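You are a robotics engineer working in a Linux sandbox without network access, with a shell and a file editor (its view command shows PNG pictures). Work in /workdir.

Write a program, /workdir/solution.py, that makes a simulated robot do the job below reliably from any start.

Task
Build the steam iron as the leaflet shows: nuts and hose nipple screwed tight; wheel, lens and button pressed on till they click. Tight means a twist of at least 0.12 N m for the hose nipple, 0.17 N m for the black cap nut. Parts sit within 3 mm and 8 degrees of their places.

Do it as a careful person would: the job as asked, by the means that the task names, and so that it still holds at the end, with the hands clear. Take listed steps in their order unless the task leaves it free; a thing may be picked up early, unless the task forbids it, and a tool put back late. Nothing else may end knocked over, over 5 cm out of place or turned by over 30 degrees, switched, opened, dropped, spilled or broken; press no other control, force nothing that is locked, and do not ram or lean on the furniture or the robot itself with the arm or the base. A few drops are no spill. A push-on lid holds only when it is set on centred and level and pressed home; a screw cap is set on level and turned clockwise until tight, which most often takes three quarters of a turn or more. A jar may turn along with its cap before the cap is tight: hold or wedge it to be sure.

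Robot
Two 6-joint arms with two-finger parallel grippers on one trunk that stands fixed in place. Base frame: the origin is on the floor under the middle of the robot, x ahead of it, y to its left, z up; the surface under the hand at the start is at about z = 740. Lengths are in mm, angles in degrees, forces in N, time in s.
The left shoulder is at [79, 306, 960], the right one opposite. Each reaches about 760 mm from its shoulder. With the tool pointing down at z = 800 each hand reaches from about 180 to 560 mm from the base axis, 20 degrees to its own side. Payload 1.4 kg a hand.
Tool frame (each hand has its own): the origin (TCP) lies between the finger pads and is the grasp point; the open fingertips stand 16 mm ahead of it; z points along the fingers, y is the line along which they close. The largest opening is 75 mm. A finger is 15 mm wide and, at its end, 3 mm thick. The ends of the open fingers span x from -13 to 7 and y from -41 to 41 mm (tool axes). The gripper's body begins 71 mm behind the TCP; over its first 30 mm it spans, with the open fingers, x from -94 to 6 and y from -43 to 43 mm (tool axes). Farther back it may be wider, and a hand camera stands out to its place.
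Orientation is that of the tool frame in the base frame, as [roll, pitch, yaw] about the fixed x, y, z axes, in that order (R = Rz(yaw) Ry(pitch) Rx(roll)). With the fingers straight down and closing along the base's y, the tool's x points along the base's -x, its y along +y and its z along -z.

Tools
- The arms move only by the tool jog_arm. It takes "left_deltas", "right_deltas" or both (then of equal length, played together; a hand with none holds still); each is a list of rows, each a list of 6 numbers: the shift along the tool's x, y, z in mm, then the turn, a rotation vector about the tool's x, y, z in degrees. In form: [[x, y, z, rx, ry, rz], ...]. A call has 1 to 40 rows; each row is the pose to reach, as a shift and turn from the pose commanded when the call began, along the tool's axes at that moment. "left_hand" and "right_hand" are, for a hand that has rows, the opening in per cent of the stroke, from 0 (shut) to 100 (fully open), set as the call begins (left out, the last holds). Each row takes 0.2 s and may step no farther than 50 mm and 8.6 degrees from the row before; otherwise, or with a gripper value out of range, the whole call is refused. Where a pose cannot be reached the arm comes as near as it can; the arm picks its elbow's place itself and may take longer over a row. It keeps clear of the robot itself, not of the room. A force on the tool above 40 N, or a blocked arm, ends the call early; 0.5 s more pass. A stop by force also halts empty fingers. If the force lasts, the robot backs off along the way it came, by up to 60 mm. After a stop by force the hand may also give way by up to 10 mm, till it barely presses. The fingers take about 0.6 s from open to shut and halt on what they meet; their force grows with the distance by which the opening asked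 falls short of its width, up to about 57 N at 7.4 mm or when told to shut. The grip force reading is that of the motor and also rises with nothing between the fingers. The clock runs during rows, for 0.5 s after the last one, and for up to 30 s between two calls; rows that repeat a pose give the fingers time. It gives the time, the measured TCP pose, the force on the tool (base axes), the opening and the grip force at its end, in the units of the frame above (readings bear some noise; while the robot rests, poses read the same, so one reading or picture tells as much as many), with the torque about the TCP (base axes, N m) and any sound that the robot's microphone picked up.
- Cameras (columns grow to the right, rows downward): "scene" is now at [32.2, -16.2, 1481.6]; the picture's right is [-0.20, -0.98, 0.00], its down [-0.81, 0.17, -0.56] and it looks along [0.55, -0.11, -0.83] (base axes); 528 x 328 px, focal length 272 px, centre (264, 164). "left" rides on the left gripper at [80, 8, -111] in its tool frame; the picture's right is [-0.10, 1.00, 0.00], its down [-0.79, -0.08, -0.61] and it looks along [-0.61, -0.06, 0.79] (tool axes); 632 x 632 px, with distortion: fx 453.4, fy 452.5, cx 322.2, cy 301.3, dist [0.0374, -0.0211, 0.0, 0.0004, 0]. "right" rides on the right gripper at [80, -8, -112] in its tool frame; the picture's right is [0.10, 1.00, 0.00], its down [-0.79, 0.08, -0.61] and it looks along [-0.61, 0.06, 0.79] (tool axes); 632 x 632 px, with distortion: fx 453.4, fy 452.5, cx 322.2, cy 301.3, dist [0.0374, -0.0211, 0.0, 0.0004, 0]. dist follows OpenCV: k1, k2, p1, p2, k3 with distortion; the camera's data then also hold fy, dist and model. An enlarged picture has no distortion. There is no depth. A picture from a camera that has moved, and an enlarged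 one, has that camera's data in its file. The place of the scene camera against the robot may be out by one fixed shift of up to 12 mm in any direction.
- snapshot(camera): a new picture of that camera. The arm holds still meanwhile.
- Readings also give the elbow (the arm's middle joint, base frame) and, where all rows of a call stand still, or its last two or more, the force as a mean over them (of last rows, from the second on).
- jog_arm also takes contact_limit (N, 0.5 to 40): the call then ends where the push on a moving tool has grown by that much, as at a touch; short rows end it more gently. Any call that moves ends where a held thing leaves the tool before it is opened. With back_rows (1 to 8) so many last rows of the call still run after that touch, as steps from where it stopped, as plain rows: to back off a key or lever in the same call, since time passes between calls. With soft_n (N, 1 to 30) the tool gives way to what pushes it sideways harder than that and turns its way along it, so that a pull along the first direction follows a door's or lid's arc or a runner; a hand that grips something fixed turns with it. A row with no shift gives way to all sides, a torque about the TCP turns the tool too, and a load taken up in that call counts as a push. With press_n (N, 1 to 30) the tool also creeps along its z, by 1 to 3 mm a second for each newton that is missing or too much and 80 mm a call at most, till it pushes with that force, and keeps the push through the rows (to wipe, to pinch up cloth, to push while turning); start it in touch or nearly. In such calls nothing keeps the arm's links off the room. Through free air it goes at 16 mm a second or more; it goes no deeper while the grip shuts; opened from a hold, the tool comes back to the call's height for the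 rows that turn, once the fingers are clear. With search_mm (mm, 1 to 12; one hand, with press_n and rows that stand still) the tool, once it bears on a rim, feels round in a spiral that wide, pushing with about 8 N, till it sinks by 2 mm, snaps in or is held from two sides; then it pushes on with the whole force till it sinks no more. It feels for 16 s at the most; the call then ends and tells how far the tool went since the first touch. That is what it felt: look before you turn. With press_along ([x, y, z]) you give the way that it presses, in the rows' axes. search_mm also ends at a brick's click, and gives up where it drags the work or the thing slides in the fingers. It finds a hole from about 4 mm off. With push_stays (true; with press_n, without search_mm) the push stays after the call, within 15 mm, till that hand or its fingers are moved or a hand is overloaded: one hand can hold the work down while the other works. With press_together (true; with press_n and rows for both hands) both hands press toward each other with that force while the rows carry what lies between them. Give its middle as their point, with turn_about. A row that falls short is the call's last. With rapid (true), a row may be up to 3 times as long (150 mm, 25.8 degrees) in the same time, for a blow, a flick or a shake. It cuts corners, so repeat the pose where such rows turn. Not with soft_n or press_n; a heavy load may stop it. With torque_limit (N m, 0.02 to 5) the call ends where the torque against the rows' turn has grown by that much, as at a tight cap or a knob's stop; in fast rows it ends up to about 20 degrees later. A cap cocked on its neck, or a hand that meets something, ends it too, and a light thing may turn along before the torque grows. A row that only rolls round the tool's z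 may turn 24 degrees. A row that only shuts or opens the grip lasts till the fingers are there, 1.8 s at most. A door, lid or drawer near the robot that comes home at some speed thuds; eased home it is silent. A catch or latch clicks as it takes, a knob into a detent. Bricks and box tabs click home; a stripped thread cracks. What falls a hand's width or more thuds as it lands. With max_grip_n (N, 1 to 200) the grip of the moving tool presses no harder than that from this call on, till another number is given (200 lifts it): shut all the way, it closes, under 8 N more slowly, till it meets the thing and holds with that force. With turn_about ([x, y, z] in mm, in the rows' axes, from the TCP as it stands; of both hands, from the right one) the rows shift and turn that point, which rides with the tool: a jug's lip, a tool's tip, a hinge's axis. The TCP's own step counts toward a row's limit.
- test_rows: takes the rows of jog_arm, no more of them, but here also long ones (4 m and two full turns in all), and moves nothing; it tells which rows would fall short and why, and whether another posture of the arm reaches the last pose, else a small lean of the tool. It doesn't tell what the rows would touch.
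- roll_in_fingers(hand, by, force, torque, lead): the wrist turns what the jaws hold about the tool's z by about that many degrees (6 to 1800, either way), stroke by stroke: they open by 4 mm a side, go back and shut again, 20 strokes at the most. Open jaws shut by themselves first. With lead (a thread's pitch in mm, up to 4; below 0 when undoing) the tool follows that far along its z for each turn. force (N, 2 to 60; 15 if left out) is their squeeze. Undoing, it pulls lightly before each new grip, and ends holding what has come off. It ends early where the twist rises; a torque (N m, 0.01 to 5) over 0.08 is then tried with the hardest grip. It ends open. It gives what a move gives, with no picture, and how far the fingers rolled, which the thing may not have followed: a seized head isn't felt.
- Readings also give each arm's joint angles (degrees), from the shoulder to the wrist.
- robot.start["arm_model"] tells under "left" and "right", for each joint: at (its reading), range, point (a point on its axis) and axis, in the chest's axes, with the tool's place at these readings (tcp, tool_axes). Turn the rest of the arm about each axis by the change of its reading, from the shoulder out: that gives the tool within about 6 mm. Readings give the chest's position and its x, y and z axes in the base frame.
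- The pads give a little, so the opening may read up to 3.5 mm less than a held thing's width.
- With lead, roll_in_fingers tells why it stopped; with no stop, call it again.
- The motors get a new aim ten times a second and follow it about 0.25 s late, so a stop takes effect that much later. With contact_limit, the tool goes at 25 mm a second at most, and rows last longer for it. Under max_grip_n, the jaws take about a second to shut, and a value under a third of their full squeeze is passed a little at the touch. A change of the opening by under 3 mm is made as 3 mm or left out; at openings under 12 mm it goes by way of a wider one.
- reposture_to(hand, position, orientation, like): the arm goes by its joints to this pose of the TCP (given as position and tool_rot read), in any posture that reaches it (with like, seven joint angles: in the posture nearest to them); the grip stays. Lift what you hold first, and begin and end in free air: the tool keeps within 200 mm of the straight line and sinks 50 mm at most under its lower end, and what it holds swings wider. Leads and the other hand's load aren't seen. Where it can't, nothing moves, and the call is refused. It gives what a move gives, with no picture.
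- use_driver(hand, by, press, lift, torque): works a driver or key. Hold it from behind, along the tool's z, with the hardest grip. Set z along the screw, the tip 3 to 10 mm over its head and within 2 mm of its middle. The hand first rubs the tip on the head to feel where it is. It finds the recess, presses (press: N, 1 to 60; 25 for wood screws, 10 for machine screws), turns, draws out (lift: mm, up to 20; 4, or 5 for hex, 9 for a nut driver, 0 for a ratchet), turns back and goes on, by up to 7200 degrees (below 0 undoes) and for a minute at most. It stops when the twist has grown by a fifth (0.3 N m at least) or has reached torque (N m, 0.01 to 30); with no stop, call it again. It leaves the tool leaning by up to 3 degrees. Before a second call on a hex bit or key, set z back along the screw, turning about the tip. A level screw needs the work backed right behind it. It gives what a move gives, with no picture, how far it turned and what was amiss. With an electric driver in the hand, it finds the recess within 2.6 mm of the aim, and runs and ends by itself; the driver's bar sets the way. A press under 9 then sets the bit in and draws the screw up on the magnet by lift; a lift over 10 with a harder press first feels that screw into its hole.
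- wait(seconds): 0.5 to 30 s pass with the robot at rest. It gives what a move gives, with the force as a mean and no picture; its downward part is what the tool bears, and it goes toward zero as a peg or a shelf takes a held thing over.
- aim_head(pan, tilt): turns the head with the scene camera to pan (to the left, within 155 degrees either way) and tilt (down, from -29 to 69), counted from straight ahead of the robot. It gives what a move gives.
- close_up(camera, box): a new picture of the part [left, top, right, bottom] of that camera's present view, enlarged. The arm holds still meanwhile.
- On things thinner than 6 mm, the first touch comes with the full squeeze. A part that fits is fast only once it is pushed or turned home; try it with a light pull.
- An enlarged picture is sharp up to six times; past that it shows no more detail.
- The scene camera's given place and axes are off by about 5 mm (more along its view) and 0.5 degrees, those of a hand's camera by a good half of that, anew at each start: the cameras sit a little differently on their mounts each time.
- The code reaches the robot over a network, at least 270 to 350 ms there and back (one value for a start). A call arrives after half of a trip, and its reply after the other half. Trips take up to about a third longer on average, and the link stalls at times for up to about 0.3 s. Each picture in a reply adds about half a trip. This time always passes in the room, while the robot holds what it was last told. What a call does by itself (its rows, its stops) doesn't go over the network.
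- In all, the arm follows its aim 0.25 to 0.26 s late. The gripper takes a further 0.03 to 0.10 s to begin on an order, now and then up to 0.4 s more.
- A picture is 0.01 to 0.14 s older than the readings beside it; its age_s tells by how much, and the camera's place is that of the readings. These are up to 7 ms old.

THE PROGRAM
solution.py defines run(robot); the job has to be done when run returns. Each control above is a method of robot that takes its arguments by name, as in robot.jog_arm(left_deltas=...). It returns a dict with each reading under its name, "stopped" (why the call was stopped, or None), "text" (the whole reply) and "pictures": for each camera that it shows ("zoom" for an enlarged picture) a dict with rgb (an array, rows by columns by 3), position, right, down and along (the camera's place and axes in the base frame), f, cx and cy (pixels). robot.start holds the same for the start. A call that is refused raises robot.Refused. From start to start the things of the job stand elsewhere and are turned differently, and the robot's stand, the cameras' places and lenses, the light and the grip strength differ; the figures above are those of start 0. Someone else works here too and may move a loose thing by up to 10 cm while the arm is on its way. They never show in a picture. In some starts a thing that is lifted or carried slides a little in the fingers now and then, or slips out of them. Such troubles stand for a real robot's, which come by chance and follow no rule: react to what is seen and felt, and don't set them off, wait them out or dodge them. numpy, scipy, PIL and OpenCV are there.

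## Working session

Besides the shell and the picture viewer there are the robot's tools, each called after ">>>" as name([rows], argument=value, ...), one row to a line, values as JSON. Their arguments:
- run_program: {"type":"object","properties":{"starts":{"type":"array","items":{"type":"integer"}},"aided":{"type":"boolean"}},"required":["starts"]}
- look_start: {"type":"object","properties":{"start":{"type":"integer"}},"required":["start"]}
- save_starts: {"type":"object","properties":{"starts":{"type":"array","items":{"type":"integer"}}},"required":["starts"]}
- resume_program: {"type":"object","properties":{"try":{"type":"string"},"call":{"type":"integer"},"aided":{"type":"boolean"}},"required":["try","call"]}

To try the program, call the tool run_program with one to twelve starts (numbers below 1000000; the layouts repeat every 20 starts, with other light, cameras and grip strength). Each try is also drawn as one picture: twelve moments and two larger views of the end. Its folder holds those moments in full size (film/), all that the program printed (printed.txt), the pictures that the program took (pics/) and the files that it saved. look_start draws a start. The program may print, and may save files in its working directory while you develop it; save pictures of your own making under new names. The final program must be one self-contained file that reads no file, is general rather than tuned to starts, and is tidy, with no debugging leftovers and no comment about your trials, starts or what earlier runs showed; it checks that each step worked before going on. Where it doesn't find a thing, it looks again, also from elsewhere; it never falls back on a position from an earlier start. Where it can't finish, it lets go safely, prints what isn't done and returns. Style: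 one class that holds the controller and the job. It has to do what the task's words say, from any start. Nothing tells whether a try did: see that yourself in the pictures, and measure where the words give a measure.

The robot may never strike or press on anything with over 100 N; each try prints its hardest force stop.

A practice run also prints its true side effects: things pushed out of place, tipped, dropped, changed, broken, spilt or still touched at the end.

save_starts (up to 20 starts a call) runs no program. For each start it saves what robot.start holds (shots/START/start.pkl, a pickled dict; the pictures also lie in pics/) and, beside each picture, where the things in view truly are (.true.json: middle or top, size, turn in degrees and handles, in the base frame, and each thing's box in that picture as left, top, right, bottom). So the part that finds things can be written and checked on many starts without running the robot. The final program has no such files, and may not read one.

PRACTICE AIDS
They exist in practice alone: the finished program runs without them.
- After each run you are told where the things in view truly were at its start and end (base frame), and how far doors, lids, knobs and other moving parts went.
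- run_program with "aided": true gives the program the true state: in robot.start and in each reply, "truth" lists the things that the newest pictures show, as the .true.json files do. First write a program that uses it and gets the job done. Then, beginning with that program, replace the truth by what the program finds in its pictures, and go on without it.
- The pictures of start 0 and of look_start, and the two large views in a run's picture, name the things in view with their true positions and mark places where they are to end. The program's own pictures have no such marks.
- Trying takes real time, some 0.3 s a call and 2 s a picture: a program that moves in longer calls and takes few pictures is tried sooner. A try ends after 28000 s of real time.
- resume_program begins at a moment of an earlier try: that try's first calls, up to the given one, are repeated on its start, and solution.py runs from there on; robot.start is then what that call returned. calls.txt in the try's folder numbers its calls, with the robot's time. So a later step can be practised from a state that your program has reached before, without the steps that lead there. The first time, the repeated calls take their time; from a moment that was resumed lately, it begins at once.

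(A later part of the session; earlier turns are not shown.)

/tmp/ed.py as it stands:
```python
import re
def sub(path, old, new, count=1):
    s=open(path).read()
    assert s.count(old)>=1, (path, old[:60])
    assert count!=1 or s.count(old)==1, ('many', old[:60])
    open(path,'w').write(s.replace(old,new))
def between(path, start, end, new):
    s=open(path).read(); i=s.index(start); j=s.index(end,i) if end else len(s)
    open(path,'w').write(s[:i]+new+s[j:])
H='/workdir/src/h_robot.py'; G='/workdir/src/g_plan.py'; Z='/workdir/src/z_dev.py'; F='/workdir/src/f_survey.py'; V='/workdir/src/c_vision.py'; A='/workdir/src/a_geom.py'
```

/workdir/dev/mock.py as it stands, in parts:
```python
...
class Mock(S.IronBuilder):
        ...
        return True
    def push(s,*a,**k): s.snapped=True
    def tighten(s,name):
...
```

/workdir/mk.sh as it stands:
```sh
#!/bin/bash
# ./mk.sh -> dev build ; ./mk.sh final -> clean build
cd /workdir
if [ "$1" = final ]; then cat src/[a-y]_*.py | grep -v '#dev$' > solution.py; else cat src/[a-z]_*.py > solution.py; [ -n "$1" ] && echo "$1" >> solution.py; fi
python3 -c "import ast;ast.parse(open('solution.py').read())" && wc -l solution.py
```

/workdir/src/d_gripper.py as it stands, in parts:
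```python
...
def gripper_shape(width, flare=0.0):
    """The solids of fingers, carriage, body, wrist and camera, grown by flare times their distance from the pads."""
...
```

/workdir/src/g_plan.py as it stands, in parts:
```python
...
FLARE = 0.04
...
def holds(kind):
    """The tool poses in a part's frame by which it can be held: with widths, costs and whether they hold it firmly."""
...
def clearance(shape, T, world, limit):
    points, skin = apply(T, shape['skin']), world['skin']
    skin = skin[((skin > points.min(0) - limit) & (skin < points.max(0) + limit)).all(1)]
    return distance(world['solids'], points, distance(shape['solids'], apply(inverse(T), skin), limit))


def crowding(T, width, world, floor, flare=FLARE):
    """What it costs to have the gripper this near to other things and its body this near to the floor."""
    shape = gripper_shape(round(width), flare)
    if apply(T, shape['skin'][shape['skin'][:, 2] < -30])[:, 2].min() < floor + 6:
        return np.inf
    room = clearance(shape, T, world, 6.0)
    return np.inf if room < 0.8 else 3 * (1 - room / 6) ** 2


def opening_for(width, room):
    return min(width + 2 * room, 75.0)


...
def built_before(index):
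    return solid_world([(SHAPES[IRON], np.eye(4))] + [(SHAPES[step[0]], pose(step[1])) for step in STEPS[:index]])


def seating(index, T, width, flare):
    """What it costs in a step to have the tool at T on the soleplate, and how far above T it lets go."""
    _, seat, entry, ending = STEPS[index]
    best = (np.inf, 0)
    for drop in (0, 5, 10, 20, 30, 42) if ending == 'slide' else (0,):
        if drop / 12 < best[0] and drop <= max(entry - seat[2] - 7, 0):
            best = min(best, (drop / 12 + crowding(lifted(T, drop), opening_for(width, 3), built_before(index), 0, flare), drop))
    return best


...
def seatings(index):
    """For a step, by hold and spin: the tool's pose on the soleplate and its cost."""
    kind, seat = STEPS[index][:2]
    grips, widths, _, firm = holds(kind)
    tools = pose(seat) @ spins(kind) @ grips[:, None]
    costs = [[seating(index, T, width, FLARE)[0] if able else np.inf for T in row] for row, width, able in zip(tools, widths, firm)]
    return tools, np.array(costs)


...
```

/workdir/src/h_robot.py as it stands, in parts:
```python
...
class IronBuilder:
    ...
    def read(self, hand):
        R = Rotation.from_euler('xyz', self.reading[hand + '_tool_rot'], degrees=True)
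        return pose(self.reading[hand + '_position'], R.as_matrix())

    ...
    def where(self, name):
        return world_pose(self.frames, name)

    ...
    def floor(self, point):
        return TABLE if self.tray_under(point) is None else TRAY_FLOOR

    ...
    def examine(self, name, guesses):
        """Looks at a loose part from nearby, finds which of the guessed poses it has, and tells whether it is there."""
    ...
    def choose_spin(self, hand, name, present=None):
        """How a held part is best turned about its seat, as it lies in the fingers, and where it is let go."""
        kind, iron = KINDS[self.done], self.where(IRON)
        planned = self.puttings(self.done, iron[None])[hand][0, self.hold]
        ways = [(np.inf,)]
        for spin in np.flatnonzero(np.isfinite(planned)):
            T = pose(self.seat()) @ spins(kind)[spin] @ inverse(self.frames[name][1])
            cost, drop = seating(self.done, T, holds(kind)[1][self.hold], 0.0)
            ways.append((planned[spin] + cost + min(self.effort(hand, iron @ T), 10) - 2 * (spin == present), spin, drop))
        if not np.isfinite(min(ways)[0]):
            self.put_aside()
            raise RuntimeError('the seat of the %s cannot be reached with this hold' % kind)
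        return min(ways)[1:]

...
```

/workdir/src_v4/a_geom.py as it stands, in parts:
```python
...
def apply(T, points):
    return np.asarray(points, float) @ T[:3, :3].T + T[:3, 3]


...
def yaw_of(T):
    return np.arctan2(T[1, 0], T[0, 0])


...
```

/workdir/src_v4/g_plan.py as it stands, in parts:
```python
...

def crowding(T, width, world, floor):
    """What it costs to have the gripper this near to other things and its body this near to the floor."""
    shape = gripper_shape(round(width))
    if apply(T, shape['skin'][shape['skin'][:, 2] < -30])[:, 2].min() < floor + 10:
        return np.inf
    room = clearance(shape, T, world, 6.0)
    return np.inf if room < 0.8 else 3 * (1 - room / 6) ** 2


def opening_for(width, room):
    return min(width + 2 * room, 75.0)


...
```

```bash
cd /workdir && python3 - <<'EOF'
exec(open('/tmp/ed.py').read())
sub('/workdir/dev/mock.py',"    def push(s","    def examine(s,name,g): print('   examine',name,s.where(name)[:3,3].round(),round(np.degrees(S.yaw_of(s.where(name))))); s.disturbed.discard(name); return True\n    def push(s")
EOF
cat > dev/m.sh <<'EOF'
#!/bin/bash
timeout 550 python3 /workdir/dev/mock.py "$@" 2>&1 | awk '/^==/{printf "\n%s ",$0;next} /way/{printf "%s:%s ",$2,$4;next} /witness|near/{next} {sub(/^ +/,""); printf "[%s] ",$0}' | cut -c1-2500; echo
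EOF
chmod +x dev/m.sh; dev/m.sh 6 & dev/m.sh 8; wait; grep -h " stop \| way \| rake \| shift " runs/017_start6/log.txt | head -14 | cut -c1-120
```

```text
== 8 [shift 5.8 right 6 30] element:inf [stop 2.8 left 2 [510.0, 30.0]] element:2.0 plate:3.4 fuse:1.1 thermostat:2.8 spacer:0.9 spacer:1.1 cover:2.2 wheel:0.5 lens:0.8 nipple:0.1 post:0.0 post:0.0 handle:0.0 washer:1.5 washer:1.2 nut:0.1 nut:0.6 button:0.8 [The iron is built.] [cpu 25.82977795600891] 


== 6 [shift 6.1 right 750 30] [stop inf ] [stop 15.4 left 6 [540.0, 450.0]] [rake [802.3, 211.1, 740.0] [-52.8, 39.6, 0.0] 6 [(2, 56, 19), (4, 50, 16), (6, 43, 13), (8, 33, 10), (10, 14, 7)] 14] [stop 12.4 left 17 [540.0, -150.0]] [examine element 0 [482. 449. 740.] 160] element:inf [stop 14.5 left 27 [570.0, 0.0]] element:4.9 plate:5.1 fuse:5.5 thermostat:1.7 spacer:1.8 spacer:4.7 cover:inf [stop inf ] [Setback: the cover cannot be brought to its seat] [SETBACK 6 the cover cannot be brought to its seat] cover:inf [stop inf ] [Setback: the cover cannot be brought to its seat] [SETBACK 6 the cover cannot be brought to its seat] cover:inf [stop inf ] [Setback: the cover cannot be brought to its seat] [SETBACK 6 the cover cannot be brought to its seat] cover:inf [stop inf ] [Setback: the cover cannot be brought to its seat] [SETBACK 6 the cover cannot be brought to its seat] cover:inf [stop inf ] [Setback: the cover cannot be brought to its seat] [SETBACK 6 the cover cannot be brought to its seat] cover:inf [stop inf ] [Setback: the cover cannot be brought to its seat] [SETBACK 6 the cover cannot be brought to its seat] cover:inf [stop inf ] [Setback: the cover cannot be brought to its seat] [SETBACK 6 the cover cannot be brought to its seat] [Not done: cover, wheel, lens, nipple, post, post, handle, washer, washer, nut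, nut, button] [cpu 53.82197451591492] 

  13.8 c14 shift 5.66 right 654 30
  88.1 c38 shift 3.51 right 582 30
 276.6 c111 stop inf 
 276.6 c111 stop 15.39 left 5 [540. 450.]
 337.2 c134 rake [800.87 205.4  740.  ] [-52.82  39.57   0.  ] 6 [(2, 59, 19), (4, 54, 16), (6, 47, 13), (8, 39, 10), (1
 438.3 c180 stop 12.47 left 15 [390.  60.]
 468.9 c193 way element 0 5.52 right 0 0
 574.2 c252 way plate 1 5.57 left 40 0
 686.1 c313 way fuse 2 7.07 left 6 2
1148.8 c619 way fuse 2 5.67 right 5 3
1878.2 c1053 way thermostat 3 2.14 left 3 19
```

```bash
cd /workdir && python3 - <<'EOF'
exec(open('/tmp/ed.py').read())
between(G,'def crowding(','def opening_for','''def crowding(T, width, world, floor):
    """What it costs to have the gripper this near to other things and its body this near to the floor."""
    for flare, cost in ((FLARE, 0), (0, 4)):
        shape = gripper_shape(round(width), flare)
        if apply(T, shape['skin'][shape['skin'][:, 2] < -30])[:, 2].min() > floor + 10 - 100 * flare:
            room = clearance(shape, T, world, 6.0)
            if room > 0.8:
                return cost + 3 * (1 - room / 6) ** 2
    return np.inf


''')
sub(G,'def seating(index, T, width, flare):','def seating(index, T, width):')
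sub(G,'built_before(index), 0, flare)','built_before(index), 0)')
sub(G,'seating(index, T, width, FLARE)','seating(index, T, width)')
sub(H,'holds(kind)[1][self.hold], 0.0)','holds(kind)[1][self.hold])')
EOF
./mk.sh; dev/m.sh 6 & dev/m.sh 0 13; wait
```

```text
2479 solution.py

== 6 [shift 6.1 right 750 30] [stop inf ] [stop 15.4 left 6 [540.0, 450.0]] [rake [802.3, 211.1, 740.0] [-52.8, 39.6, 0.0] 6 [(2, 56, 19), (4, 50, 16), (6, 43, 13), (8, 33, 10), (10, 14, 7)] 14] [stop 12.4 left 17 [540.0, -150.0]] element:7.7 plate:5.1 fuse:5.5 thermostat:1.7 spacer:1.8 spacer:4.7 cover:inf [stop 26.5 right 105 [570.0, -150.0]] cover:3.5 wheel:1.9 lens:1.2 nipple:2.5 post:0.5 post:0.0 handle:2.3 washer:1.7 washer:1.2 nut:0.6 nut:3.2 button:1.4 [The iron is built.] [cpu 35.69559097290039] 


== 0 [shift 5.0 right 654 30] element:inf [stop 5.2 left 5 [540.0, 0.0]] element:1.9 plate:3.4 fuse:1.1 thermostat:4.9 spacer:0.9 spacer:1.9 cover:inf [stop 7.9 right 25 [510.0, -180.0]] cover:2.2 wheel:0.5 lens:0.8 nipple:0.1 post:0.1 post:0.0 handle:0.4 washer:1.5 washer:1.2 nut:0.2 nut:1.6 button:0.8 [The iron is built.] [cpu 34.108083724975586] 
== 13 [shift 6.9 right 54 30] [stop 11.9 left 17 [510.0, 510.0]] element:inf [stop 4.7 left 4 [540.0, 30.0]] element:2.3 plate:3.4 fuse:1.1 thermostat:1.7 spacer:0.9 spacer:1.1 cover:inf [stop 10.5 right 82 [510.0, -480.0]] cover:2.2 wheel:0.5 lens:0.8 nipple:0.3 post:0.5 post:0.0 handle:0.4 washer:1.7 washer:1.3 nut:0.1 nut:0.6 button:0.8 [The iron is built.] [cpu 25.44373321533203] 
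```

```bash
cd /workdir && ./mk.sh "DROPS, NDROP = ('plate','fuse','thermostat','spacer','wheel','lens','nipple','post','handle','washer','nut','button'), 5"
```

```text
2480 solution.py
```

>>> run_program(starts=[2,15], aided=true)

```text
start 2: the program ran to its end; ended at 688 s after 358 calls; force stops 0; side effects: press spacer is still touched; picture: runs/018_start2/film.png
truly, at the start (base frame, mm): soleplate middle [455.0, 129.0, 811.0], turned -44.0 degrees; heating element middle [566.0, 467.0, 755.0], turned -94.0 degrees; pressure plate middle [475.0, 485.0, 748.0], turned -94.0 degrees; thermostat middle [691.0, 403.0, 763.0], turned -33.0 degrees; thermal fuse middle [478.0, 367.0, 754.0], turned -94.0 degrees; steel cover middle [551.0, -170.0, 771.0], turned -92.0 degrees; cork handle middle [442.0, -141.0, 758.0], turned -92.0 degrees; white spacer middle [411.0, 538.0, 752.0], turned -94.0 degrees; handle post middle [364.0, -83.0, 766.0], turned -92.0 degrees; washer middle [347.0, -208.0, 753.0], turned -92.0 degrees; white spacer middle [356.0, 542.0, 752.0], turned -94.0 degrees; handle post middle [362.0, -143.0, 766.0], turned -92.0 degrees; washer middle [345.0, -260.0, 753.0], turned -92.0 degrees; black cap nut middle [347.0, 467.0, 753.0], turned 86.0 degrees; black cap nut middle [341.0, 393.0, 753.0], turned 86.0 degrees; thermostat wheel middle [407.0, 367.0, 751.0], turned 86.0 degrees
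truly, at the end (base frame, mm): soleplate middle [376.0, 79.0, 811.0], turned -132.0 degrees; heating element middle [566.0, 467.0, 755.0], turned -94.0 degrees; pressure plate middle [475.0, 485.0, 748.0], turned -94.0 degrees; steel cover middle [551.0, -170.0, 771.0], turned -92.0 degrees; cork handle middle [442.0, -141.0, 758.0], turned -92.0 degrees; handle post middle [360.0, -85.0, 766.0], turned -93.0 degrees; washer middle [347.0, -208.0, 753.0], turned -92.0 degrees; white spacer middle [356.0, 542.0, 752.0], turned -94.0 degrees; handle post middle [362.0, -105.0, 766.0], turned -110.0 degrees; washer middle [345.0, -260.0, 753.0], turned -92.0 degrees; black cap nut middle [354.0, 442.0, 753.0], turned 75.0 degrees; black cap nut middle [341.0, 393.0, 753.0], turned 86.0 degrees; thermostat wheel middle [407.0, 367.0, 751.0], turned 86.0 degrees; hose nipple middle [379.0, -75.0, 761.0], turned 95.0 degrees; red steam button middle [407.0, 488.0, 750.0], turned 86.0 degrees; iron cover tray middle [466.0, -171.0, 748.0], turned -92.0 degrees

start 15: the program ran to its end; ended at 567 s after 256 calls; force stops 0; side effects: none; picture: runs/018_start15/film.png
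truly, at the start (base frame, mm): soleplate middle [363.0, -16.0, 811.0], turned -65.0 degrees; heating element middle [483.0, 408.0, 755.0], turned -86.0 degrees; pressure plate middle [371.0, 391.0, 748.0], turned -85.0 degrees; thermal fuse middle [393.0, 275.0, 754.0], turned -85.0 degrees; steel cover middle [475.0, -295.0, 771.0], turned -88.0 degrees; cork handle middle [364.0, -273.0, 758.0], turned -88.0 degrees; handle post middle [282.0, -220.0, 766.0], turned -88.0 degrees; handle post middle [284.0, -280.0, 766.0], turned -88.0 degrees; black cap nut middle [248.0, 353.0, 753.0], turned 95.0 degrees; black cap nut middle [254.0, 279.0, 753.0], turned 95.0 degrees; thermostat wheel middle [323.0, 264.0, 751.0], turned 95.0 degrees; yellow lamp lens middle [308.0, 328.0, 750.0], turned 95.0 degrees; hose nipple middle [363.0, -395.0, 758.0], turned 92.0 degrees; iron cover tray middle [390.0, -302.0, 748.0], turned -88.0 degrees; iron element tray middle [367.0, 348.0, 748.0], turned -85.0 degrees; iron leaflet middle [670.0, 0.0, 873.0], turned -90.0 degrees
truly, at the end (base frame, mm): soleplate middle [324.0, 83.0, 811.0], turned -93.0 degrees; heating element middle [484.0, 408.0, 755.0], turned -86.0 degrees; pressure plate middle [336.0, 181.0, 763.0], turned -87.0 degrees; steel cover middle [475.0, -295.0, 771.0], turned -88.0 degrees; cork handle middle [456.0, -71.0, 754.0], turned -98.0 degrees; handle post middle [401.0, -48.0, 762.0], turned -103.0 degrees; handle post middle [284.0, -280.0, 766.0], turned -88.0 degrees; black cap nut middle [248.0, 354.0, 753.0], turned 95.0 degrees; black cap nut middle [233.0, 192.0, 752.0], turned 92.0 degrees; thermostat wheel middle [323.0, 264.0, 751.0], turned 95.0 degrees; yellow lamp lens middle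 [309.0, 332.0, 750.0], turned 95.0 degrees; hose nipple middle [363.0, -395.0, 758.0], turned 92.0 degrees; iron element tray middle [367.0, 348.0, 748.0], turned -86.0 degrees; iron cover tray middle [390.0, -302.0, 748.0], turned -88.0 degrees
```

```bash
cd /workdir; for s in 2 15; do echo == $s; grep -v "   drive\|  look\|load moved\|   text\|survey" runs/018_start$s/log.txt | cut -c1-260; done
```

```text
== 2
  10.6 c16 station cost 153.70 39.62
  10.6 c16 station [469.11 138.49] -44.23 -> [368.1   99.37] -135.38 edge 273.20 15.30
  10.6 c16 shift 5.47 left 6 30
  80.6 c35 DROP TEST nut 15 0.06 left 0
 110.0 c58    truly [([354.0, 442.0, 753.0], 0, 75.0, [744.0, 762.0]), ([341.0, 393.0, 753.0], 0, 86.0, [744.0, 762.0])]
 125.4 c62 examine nut 16 [(np.float64(0.63), 0, True), (np.float64(0.61), 180, True), (np.float64(0.58), 0, False), (np.float64(0.58), 1, False), (np.float64(0.51), 163, False), (np.float64(0.51), 162, False)] [[ -0.    -0.     1.  ]
 [360.56 465.58 744.01]]
 125.4 c62    truly [([354.0, 442.0, 753.0], 0, 75.0, [744.0, 762.0]), ([341.0, 393.0, 753.0], 0, 86.0, [744.0, 762.0])]
 125.4 c65 RECOVERED nut 16
 125.4 c65    truly [([354.0, 442.0, 753.0], 0, 75.0, [744.0, 762.0]), ([341.0, 393.0, 753.0], 0, 86.0, [744.0, 762.0])]
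 125.4 c65 DROP TEST post 10 0.14 right 0
 169.0 c90    truly [([364.0, -83.0, 766.0], 0, -92.0, [744.0, 789.0]), ([362.0, -105.0, 766.0], 0, -110.0, [744.0, 789.0])]
 187.3 c94 examine post 11 [(np.float64(0.49), 0, True), (np.float64(0.45), 2, False), (np.float64(0.45), 2, False), (np.float64(0.43), 2, False), (np.float64(0.43), 2, False), (np.float64(0.37), 90, True)] [[  0.     0.     1.  ]
 [362.05 -87.06 744.  ]]
 187.3 c94    truly [([364.0, -83.0, 766.0], 0, -92.0, [744.0, 789.0]), ([362.0, -105.0, 766.0], 0, -110.0, [744.0, 789.0])]
 187.3 c97 RECOVERED post 11
 187.3 c97    truly [([364.0, -83.0, 766.0], 0, -92.0, [744.0, 789.0]), ([362.0, -105.0, 766.0], 0, -110.0, [744.0, 789.0])]
 187.3 c97 DROP TEST thermostat 3 5.78 left 6
 227.3 c121    truly [([642.0, 297.0, 753.0], 90, -41.0, [735.0, 770.0]), ([407.0, 367.0, 751.0], 0, 86.0, [744.0, 758.0])]
 238.5 c135 search thermostat 3 [(np.float64(0.21), [652.0, 317.0, 746.0]), (np.float64(0.19), [649.0, 314.0, 751.0]), (np.float64(0.19), [648.0, 317.0, 756.0]), (np.float64(0.18), [642.0, 312.0, 761.0]), (np.float64(0.2), [648.0, 313.0, 751.0])]
 253.7 c139 examine thermostat 3 [(np.float64(0.64), 90, True), (np.float64(0.64), 90, True), (np.float64(0.63), 90, True), (np.float64(0.63), 90, True), (np.float64(0.6), 91, False), (np.float64(0.45), 133, False)] [[  0.66   0.75  -0.  ]
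 [636.57 300.47 752.44]]
 253.7 c139    truly [([642.0, 297.0, 753.0], 90, -41.0, [735.0, 770.0]), ([407.0, 367.0, 751.0], 0, 86.0, [744.0, 758.0])]
 253.7 c142 upright thermostat 3 3 22.95 left 35.99 90.00 [515.69 171.25 752.45]
 315.5 c164 examine thermostat 3 [(np.float64(0.59), 90, True), (np.float64(0.58), 90, True), (np.float64(0.56), 90, True), (np.float64(0.56), 90, True), (np.float64(0.54), 93, False), (np.float64(0.54), 90, False)] [[ -0.27  -0.96  -0.  ]
 [518.79 181.41 752.45]]
 315.5 c164    truly [([507.0, 139.0, 753.0], 90, 165.0, [735.0, 770.0]), ([407.0, 367.0, 751.0], 0, 86.0, [744.0, 758.0])]
 315.5 c167 upright thermostat 3 29 4.61 left 36.01 13.84 [444.74 240.   742.98]
 377.4 c189 examine thermostat 3 [(np.float64(0.69), 0, True), (np.float64(0.62), 0, False), (np.float64(0.55), 179, False), (np.float64(0.53), 159, False), (np.float64(0.52), 163, False), (np.float64(0.49), 152, False)] [[ -0.     0.     1.  ]
 [446.13 241.71 740.  ]]
 377.4 c189    truly [([440.0, 220.0, 763.0], 0, -49.0, [740.0, 785.0]), ([407.0, 367.0, 751.0], 0, 86.0, [744.0, 758.0])]
 377.4 c192 RECOVERED thermostat 3
 377.4 c192    truly [([440.0, 220.0, 763.0], 0, -49.0, [740.0, 785.0]), ([407.0, 367.0, 751.0], 0, 86.0, [744.0, 758.0])]
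 377.4 c192 DROP TEST spacer 4 0.17 left 0
 417.6 c215    truly [([39.0, -105.0, 148.0], 90, 87.0, [138.0, 158.0]), ([356.0, 542.0, 752.0], 0, -94.0, [744.0, 760.0])]
 428.6 c229 search spacer 5 [(np.float64(0.34), [352.0, 8.0, 760.0]), (np.float64(0.22), [296.0, 42.0, 761.0]), (np.float64(0.22), [338.0, 5.0, 761.0]), (np.float64(0.22), [327.0, 15.0, 761.0]), (np.float64(0.22), [317.0, 24.0, 761.0])]
 444.9 c233 examine spacer 5 [(np.float64(0.31), 82, False), (np.float64(0.27), 57, False), (np.float64(0.27), 39, False), (np.float64(0.25), 0, True), (np.float64(0.24), 34, False), (np.float64(0.23), 90, True)] [[ -0.67  -0.73   0.14]
 [353.42   0.89 746.48]]
 444.9 c233    truly [([356.0, 542.0, 752.0], 0, -94.0, [744.0, 760.0])]
 454.6 c237 examine spacer 5 [(np.float64(0.21), 90, True), (np.float64(0.2), 90, True), (np.float64(0.19), 97, False), (np.float64(0.18), 90, True), (np.float64(0.17), 90, True), (np.float64(0.17), 90, True)] [[  0.61   0.79  -0.  ]
 [274.97  49.68 760.6 ]]
 454.6 c237    truly [([356.0, 542.0, 752.0], 0, -94.0, [744.0, 760.0])]
 465.7 c241 examine spacer 5 [(np.float64(0.25), 90, True), (np.float64(0.23), 69, False), (np.float64(0.23), 90, True), (np.float64(0.22), 90, True), (np.float64(0.21), 0, True), (np.float64(0.19), 72, False)] [[ -0.89   0.47   0.  ]
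 [331.4   17.92 760.6 ]]
 465.7 c241    truly [([39.0, -105.0, 148.0], 90, 87.0, [138.0, 158.0]), ([356.0, 542.0, 752.0], 0, -94.0, [744.0, 760.0])]
 475.0 c244 search spacer 5 [(np.float64(0.31), [673.0, -68.0, 824.0]), (np.float64(0.49), [669.0, -66.0, 821.0]), (np.float64(0.5), [671.0, -69.0, 815.0]), (np.float64(0.51), [667.0, -68.0, 812.0]), (np.float64(0.44), [669.0, -71.0, 806.0])]
 481.2 c248 examine spacer 5 [(np.float64(0.3), 28, False), (np.float64(0.3), 20, False), (np.float64(0.29), 83, False), (np.float64(0.27), 64, False), (np.float64(0.26), 15, False), (np.float64(0.25), 71, False)] [[  0.47   0.02   0.88]
 [647.85 -33.59 817.92]]
 481.2 c248    truly [([356.0, 542.0, 752.0], 0, -94.0, [744.0, 760.0])]
 488.1 c252 examine spacer 5 [(np.float64(0.29), 29, False), (np.float64(0.28), 29, False), (np.float64(0.28), 76, False), (np.float64(0.28), 82, False), (np.float64(0.27), 20, False), (np.float64(0.26), 64, False)] [[  0.49   0.01   0.87]
 [649.2  -33.05 818.75]]
 488.1 c252    truly [([356.0, 542.0, 752.0], 0, -94.0, [744.0, 760.0])]
 494.7 c256 examine spacer 5 [(np.float64(0.31), 23, False), (np.float64(0.31), 24, False), (np.float64(0.31), 28, False), (np.float64(0.3), 18, False), (np.float64(0.29), 76, False), (np.float64(0.27), 101, False)] [[  0.38   0.04   0.92]
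 [700.26 -56.26 814.02]]
 494.7 c256    truly [([356.0, 542.0, 752.0], 0, -94.0, [744.0, 760.0])]
 502.8 c259 search spacer 5 [(np.float64(0.28), [667.0, -63.0, 823.0]), (np.float64(0.41), [672.0, -70.0, 824.0]), (np.float64(0.06), [674.0, -46.0, 830.0]), (np.float64(0.48), [672.0, -72.0, 818.0]), (np.float64(0.44), [668.0, -55.0, 814.0])]
 508.6 c263 examine spacer 5 [(np.float64(0.31), 24, False), (np.float64(0.3), 26, False), (np.float64(0.3), 25, False), (np.float64(0.29), 29, False), (np.float64(0.28), 18, False), (np.float64(0.25), 90, True)] [[  0.41   0.01   0.91]
 [654.09 -35.62 816.79]]
 508.6 c263    truly [([356.0, 542.0, 752.0], 0, -94.0, [744.0, 760.0])]
 516.0 c267 examine spacer 5 [(np.float64(0.3), 21, False), (np.float64(0.29), 24, False), (np.float64(0.28), 16, False), (np.float64(0.26), 78, False), (np.float64(0.26), 90, True), (np.float64(0.25), 103, False)] [[  0.35   0.11   0.93]
 [655.78 -38.32 811.08]]
 516.0 c267    truly [([356.0, 542.0, 752.0], 0, -94.0, [744.0, 760.0])]
 523.2 c271 examine spacer 5 [(np.float64(0.31), 22, False), (np.float64(0.29), 23, False), (np.float64(0.28), 21, False), (np.float64(0.27), 77, False), (np.float64(0.26), 27, False), (np.float64(0.26), 90, True)] [[  0.38  -0.05   0.92]
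 [700.35 -57.03 813.55]]
 523.2 c271    truly [([356.0, 542.0, 752.0], 0, -94.0, [744.0, 760.0])]
 531.5 c274 search spacer 5 [(np.float64(0.58), [655.0, -60.0, 793.0]), (np.float64(0.58), [656.0, -61.0, 790.0]), (np.float64(0.64), [647.0, -58.0, 790.0]), (np.float64(0.67), [653.0, -74.0, 788.0]), (np.float64(0.7), [648.0, -59.0, 784.0])]
 537.9 c278 examine spacer 5 [(np.float64(0.23), 0, True), (np.float64(0.22), 90, True), (np.float64(0.21), 72, False), (np.float64(0.19), 68, False), (np.float64(0.19), 90, True), (np.float64(0.19), 24, False)] [[  0.     0.     1.  ]
 [641.26 -55.74 776.58]]
 537.9 c278    truly [([356.0, 542.0, 752.0], 0, -94.0, [744.0, 760.0])]
 546.1 c282 examine spacer 5 [(np.float64(0.3), 82, False), (np.float64(0.29), 90, True), (np.float64(0.28), 21, False), (np.float64(0.26), 21, False), (np.float64(0.26), 20, False), (np.float64(0.25), 90, True)] [[ -0.25  -0.96   0.15]
 [667.63 -57.9  784.34]]
 546.1 c282    truly [([356.0, 542.0, 752.0], 0, -94.0, [744.0, 760.0])]
 555.6 c286 examine spacer 5 [(np.float64(0.25), 69, False), (np.float64(0.22), 0, True), (np.float64(0.21), 90, True), (np.float64(0.21), 90, True), (np.float64(0.2), 90, True), (np.float64(0.19), 90, True)] [[ -0.63  -0.69   0.36]
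 [656.93 -49.36 781.59]]
 555.6 c286    truly [([356.0, 542.0, 752.0], 0, -94.0, [744.0, 760.0])]
 566.0 c289 search spacer 5 [(np.float64(0.5), [403.0, 397.0, 764.0]), (np.float64(0.43), [405.0, 399.0, 764.0]), (np.float64(0.07), [557.0, 424.0, 767.0]), (np.float64(0.07), [556.0, 424.0, 767.0]), (np.float64(0.07), [534.0, 426.0, 767.0])]
 572.3 c293 examine spacer 5 [(np.float64(0.5), 27, False), (np.float64(0.46), 0, True), (np.float64(0.46), 43, False), (np.float64(0.42), 41, False), (np.float64(0.4), 49, False), (np.float64(0.36), 37, False)] [[ -0.45   0.07   0.89]
 [410.82 383.85 765.29]]
 572.3 c293    truly [([356.0, 542.0, 752.0], 0, -94.0, [744.0, 760.0])]
 572.3 c296 upright spacer 5 27 1.27 left 3.06 10.61 [451.01 421.01 745.47]
 592.6 c302 SETBACK the spacer was missed
 595.1 c304 DROP TEST nipple 9 0.08 right 0
 630.5 c329    truly [([379.0, -75.0, 761.0], 43, 95.0, [742.0, 781.0])]
 642.1 c343 search nipple 9 [(np.float64(0.63), [392.0, -56.0, 749.0]), (np.float64(0.26), [578.0, -225.0, 795.0]), (np.float64(-0.06), [410.0, 453.0, 756.0]), (np.float64(0.24), [604.0, -240.0, 761.0]), (np.float64(0.46), [389.0, -56.0, 753.0])]
 658.4 c347 examine nipple 9 [(np.float64(0.51), 148, False), (np.float64(0.51), 152, False), (np.float64(0.48), 155, False), (np.float64(0.39), 59, False), (np.float64(0.35), 90, True), (np.float64(0.34), 90, True)] [[  0.45   0.27  -0.85]
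 [382.12 -60.46 761.54]]
 658.4 c347    truly [([379.0, -75.0, 761.0], 43, 95.0, [742.0, 781.0])]
 658.4 c350 upright nipple 9 26 21.95 left 30.22 90.00 [483.7  163.81 750.09]
 680.1 c356 SETBACK the nipple is not seen where it was
== 15
  10.3 c12 station cost 35.80 28.29
  10.3 c12 station [360.62 -35.26] -64.79 -> [306.75  59.7 ] -90.15 edge 191.58 16.09
  10.3 c12 shift 4.32 left 6 30
  77.5 c32 DROP TEST post 10 0.48 right 1
 114.2 c54    truly [([230.0, 22.0, 748.0], 90, 175.0, [738.0, 759.0]), ([284.0, -280.0, 766.0], 0, -88.0, [744.0, 789.0])]
 123.3 c64 search post 11 [(np.float64(0.62), [221.0, -8.0, 748.0]), (np.float64(-0.06), [447.0, -381.0, 795.0]), (np.float64(-0.05), [472.0, -346.0, 795.0]), (np.float64(-0.03), [470.0, -295.0, 795.0]), (np.float64(0.03), [342.0, 329.0, 759.0])]
 136.2 c68 examine post 11 [(np.float64(0.6), 90, True), (np.float64(0.6), 90, True), (np.float64(0.6), 90, True), (np.float64(0.55), 84, False), (np.float64(0.55), 87, False), (np.float64(0.43), 55, False)] [[  0.1    1.    -0.  ]
 [220.71 -12.6  748.45]]
 136.2 c68    truly [([230.0, 22.0, 748.0], 90, 175.0, [738.0, 759.0]), ([284.0, -280.0, 766.0], 0, -88.0, [744.0, 789.0])]
 136.2 c71 upright post 11 13 6.42 left 42.00 4.75 [390.93 -58.38 740.7 ]
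 196.3 c93 examine post 11 [(np.float64(0.68), 0, True), (np.float64(0.62), 1, False), (np.float64(0.62), 0, False), (np.float64(0.61), 0, False), (np.float64(0.61), 1, False), (np.float64(0.56), 2, False)] [[ -0.     0.     1.  ]
 [388.9  -54.49 739.99]]
 196.3 c93    truly [([401.0, -48.0, 762.0], 0, -103.0, [740.0, 785.0]), ([284.0, -280.0, 766.0], 0, -88.0, [744.0, 789.0])]
 196.3 c96 RECOVERED post 11
 196.3 c96    truly [([401.0, -48.0, 762.0], 0, -103.0, [740.0, 785.0]), ([284.0, -280.0, 766.0], 0, -88.0, [744.0, 789.0])]
 196.3 c96 DROP TEST plate 1 0.70 left 20
 232.6 c114    truly [([332.0, 178.0, 763.0], 5, -91.0, [754.0, 772.0])]
 241.2 c124 search plate 1 [(np.float64(0.6), [329.0, 171.0, 752.0]), (np.float64(0.4), [332.0, 184.0, 744.0]), (np.float64(-0.01), [460.0, -329.0, 792.0]), (np.float64(0.0), [457.0, -290.0, 786.0]), (np.float64(-0.03), [484.0, 394.0, 765.0])]
 259.5 c128 examine plate 1 [(np.float64(0.71), 0, np.True_), (np.float64(0.71), 0, np.True_), (np.float64(0.69), 5, np.False_), (np.float64(0.69), 4, np.False_), (np.float64(0.69), 5, np.False_), (np.float64(0.69), 5, np.False_)] [[ -0.     0.     1.  ]
 [327.43 171.67 752.33]]
 259.5 c128    truly [([332.0, 178.0, 763.0], 5, -91.0, [754.0, 772.0])]
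 259.5 c131 RECOVERED plate 1
 259.5 c131    truly [([332.0, 178.0, 763.0], 5, -91.0, [754.0, 772.0])]
 259.5 c131 DROP TEST handle 12 0.70 right 18
 309.7 c152    truly [([353.0, -154.0, 767.0], 10, -83.0, [740.0, 795.0])]
 325.5 c156 examine handle 12 [(np.float64(0.73), 170, False), (np.float64(0.65), 20, np.False_), (np.float64(0.64), 13, np.False_), (np.float64(0.63), 18, np.False_), (np.float64(0.63), 0, np.True_), (np.float64(0.63), 9, np.False_)] [[   0.01   -0.17   -0.98
 [ 345.03 -152.44  772.73]]
 325.5 c156    truly [([353.0, -154.0, 767.0], 10, -83.0, [740.0, 795.0])]
 325.5 c159 upright handle 12 142 10.13 right 49.63 56.48 [451.16 -36.57 794.24]
 389.4 c176 examine handle 12 [(np.float64(0.53), 152, False), (np.float64(0.5), 97, False), (np.float64(0.46), 28, np.False_), (np.float64(0.45), 28, np.False_), (np.float64(0.45), 28, np.False_), (np.float64(0.45), 28, np.False_)] [[  0.47  -0.05  -0.88]
 [449.09 -28.6  761.  ]]
 389.4 c176    truly [([456.0, -71.0, 754.0], 90, -98.0, [740.0, 768.0])]
 389.4 c179 upright handle 12 57 inf
 389.4 c179 SETBACK the handle cannot be picked up where it lies
 406.7 c181 DROP TEST button 17 0.24 left 0
 438.5 c200    truly []
 451.4 c204 examine button 17 [(np.float64(0.53), 90, True), (np.float64(0.53), 90, True), (np.float64(0.53), 90, True), (np.float64(0.52), 90, True), (np.float64(0.52), 90, True), (np.float64(0.52), 90, True)] [[  0.33   0.94   0.  ]
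 [282.06 280.48 751.69]]
 451.4 c204    truly []
 451.4 c207 upright button 17 19 5.01 left 23.98 23.37 [448.18 271.82 749.64]
 499.9 c224 examine button 17 [(np.float64(0.63), 0, True), (np.float64(0.57), 180, True), (np.float64(0.56), 0, False), (np.float64(0.56), 1, False), (np.float64(0.56), 1, False), (np.float64(0.55), 0, False)] [[ -0.    -0.     1.  ]
 [447.69 270.8  743.99]]
 499.9 c224    truly [([454.0, 281.0, 750.0], 0, -48.0, [744.0, 757.0])]
 499.9 c227 RECOVERED button 17
 499.9 c227    truly [([454.0, 281.0, 750.0], 0, -48.0, [744.0, 757.0])]
 499.9 c227 DROP TEST nut 15 0.50 left 1
 542.9 c247    truly [([248.0, 354.0, 753.0], 0, 95.0, [744.0, 762.0]), ([233.0, 192.0, 752.0], 90, 92.0, [738.0, 766.0])]
 556.1 c251 examine nut 16 [(np.float64(0.52), 90, True), (np.float64(0.51), 90, True), (np.float64(0.51), 90, True), (np.float64(0.51), 90, True), (np.float64(0.5), 90, True), (np.float64(0.43), 90, True)] [[  1.     0.05   0.  ]
 [217.81 184.36 751.19]]
 556.1 c251    truly [([248.0, 354.0, 753.0], 0, 95.0, [744.0, 762.0]), ([233.0, 192.0, 752.0], 90, 92.0, [738.0, 766.0])]
 556.1 c254 upright nut 16 0 inf
 556.1 c254 SETBACK the nut cannot be picked up where it lies
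```

```bash
cd /workdir && ls && wc -l src/*.py && cat mk.sh && ls runs | tail -20
```

```text
dev
mk.sh
pics
res.sh
runs
shots
solution.py
src
src_v1
src_v2
src_v3
src_v4
start0
   166 src/a_geom.py
    92 src/b_shapes.py
   260 src/c_vision.py
    33 src/d_gripper.py
    61 src/e_parts.py
   199 src/f_survey.py
   170 src/g_plan.py
   115 src/g_rescue.py
  1187 src/h_robot.py
   196 src/z_dev.py
  2479 total
#!/bin/bash
# ./mk.sh -> dev build ; ./mk.sh final -> clean build
cd /workdir
if [ "$1" = final ]; then cat src/[a-y]_*.py | grep -v '#dev$' > solution.py; else cat src/[a-z]_*.py > solution.py; [ -n "$1" ] && echo "$1" >> solution.py; fi
python3 -c "import ast;ast.parse(open('solution.py').read())" && wc -l solution.py
016_start2
016_start24
016_start3
016_start30
016_start5
016_start7
017_start11
017_start13
017_start14
017_start15
017_start17
017_start19
017_start3
017_start5
017_start6
017_start7
017_start8
017_start9
018_start15
018_start2
```

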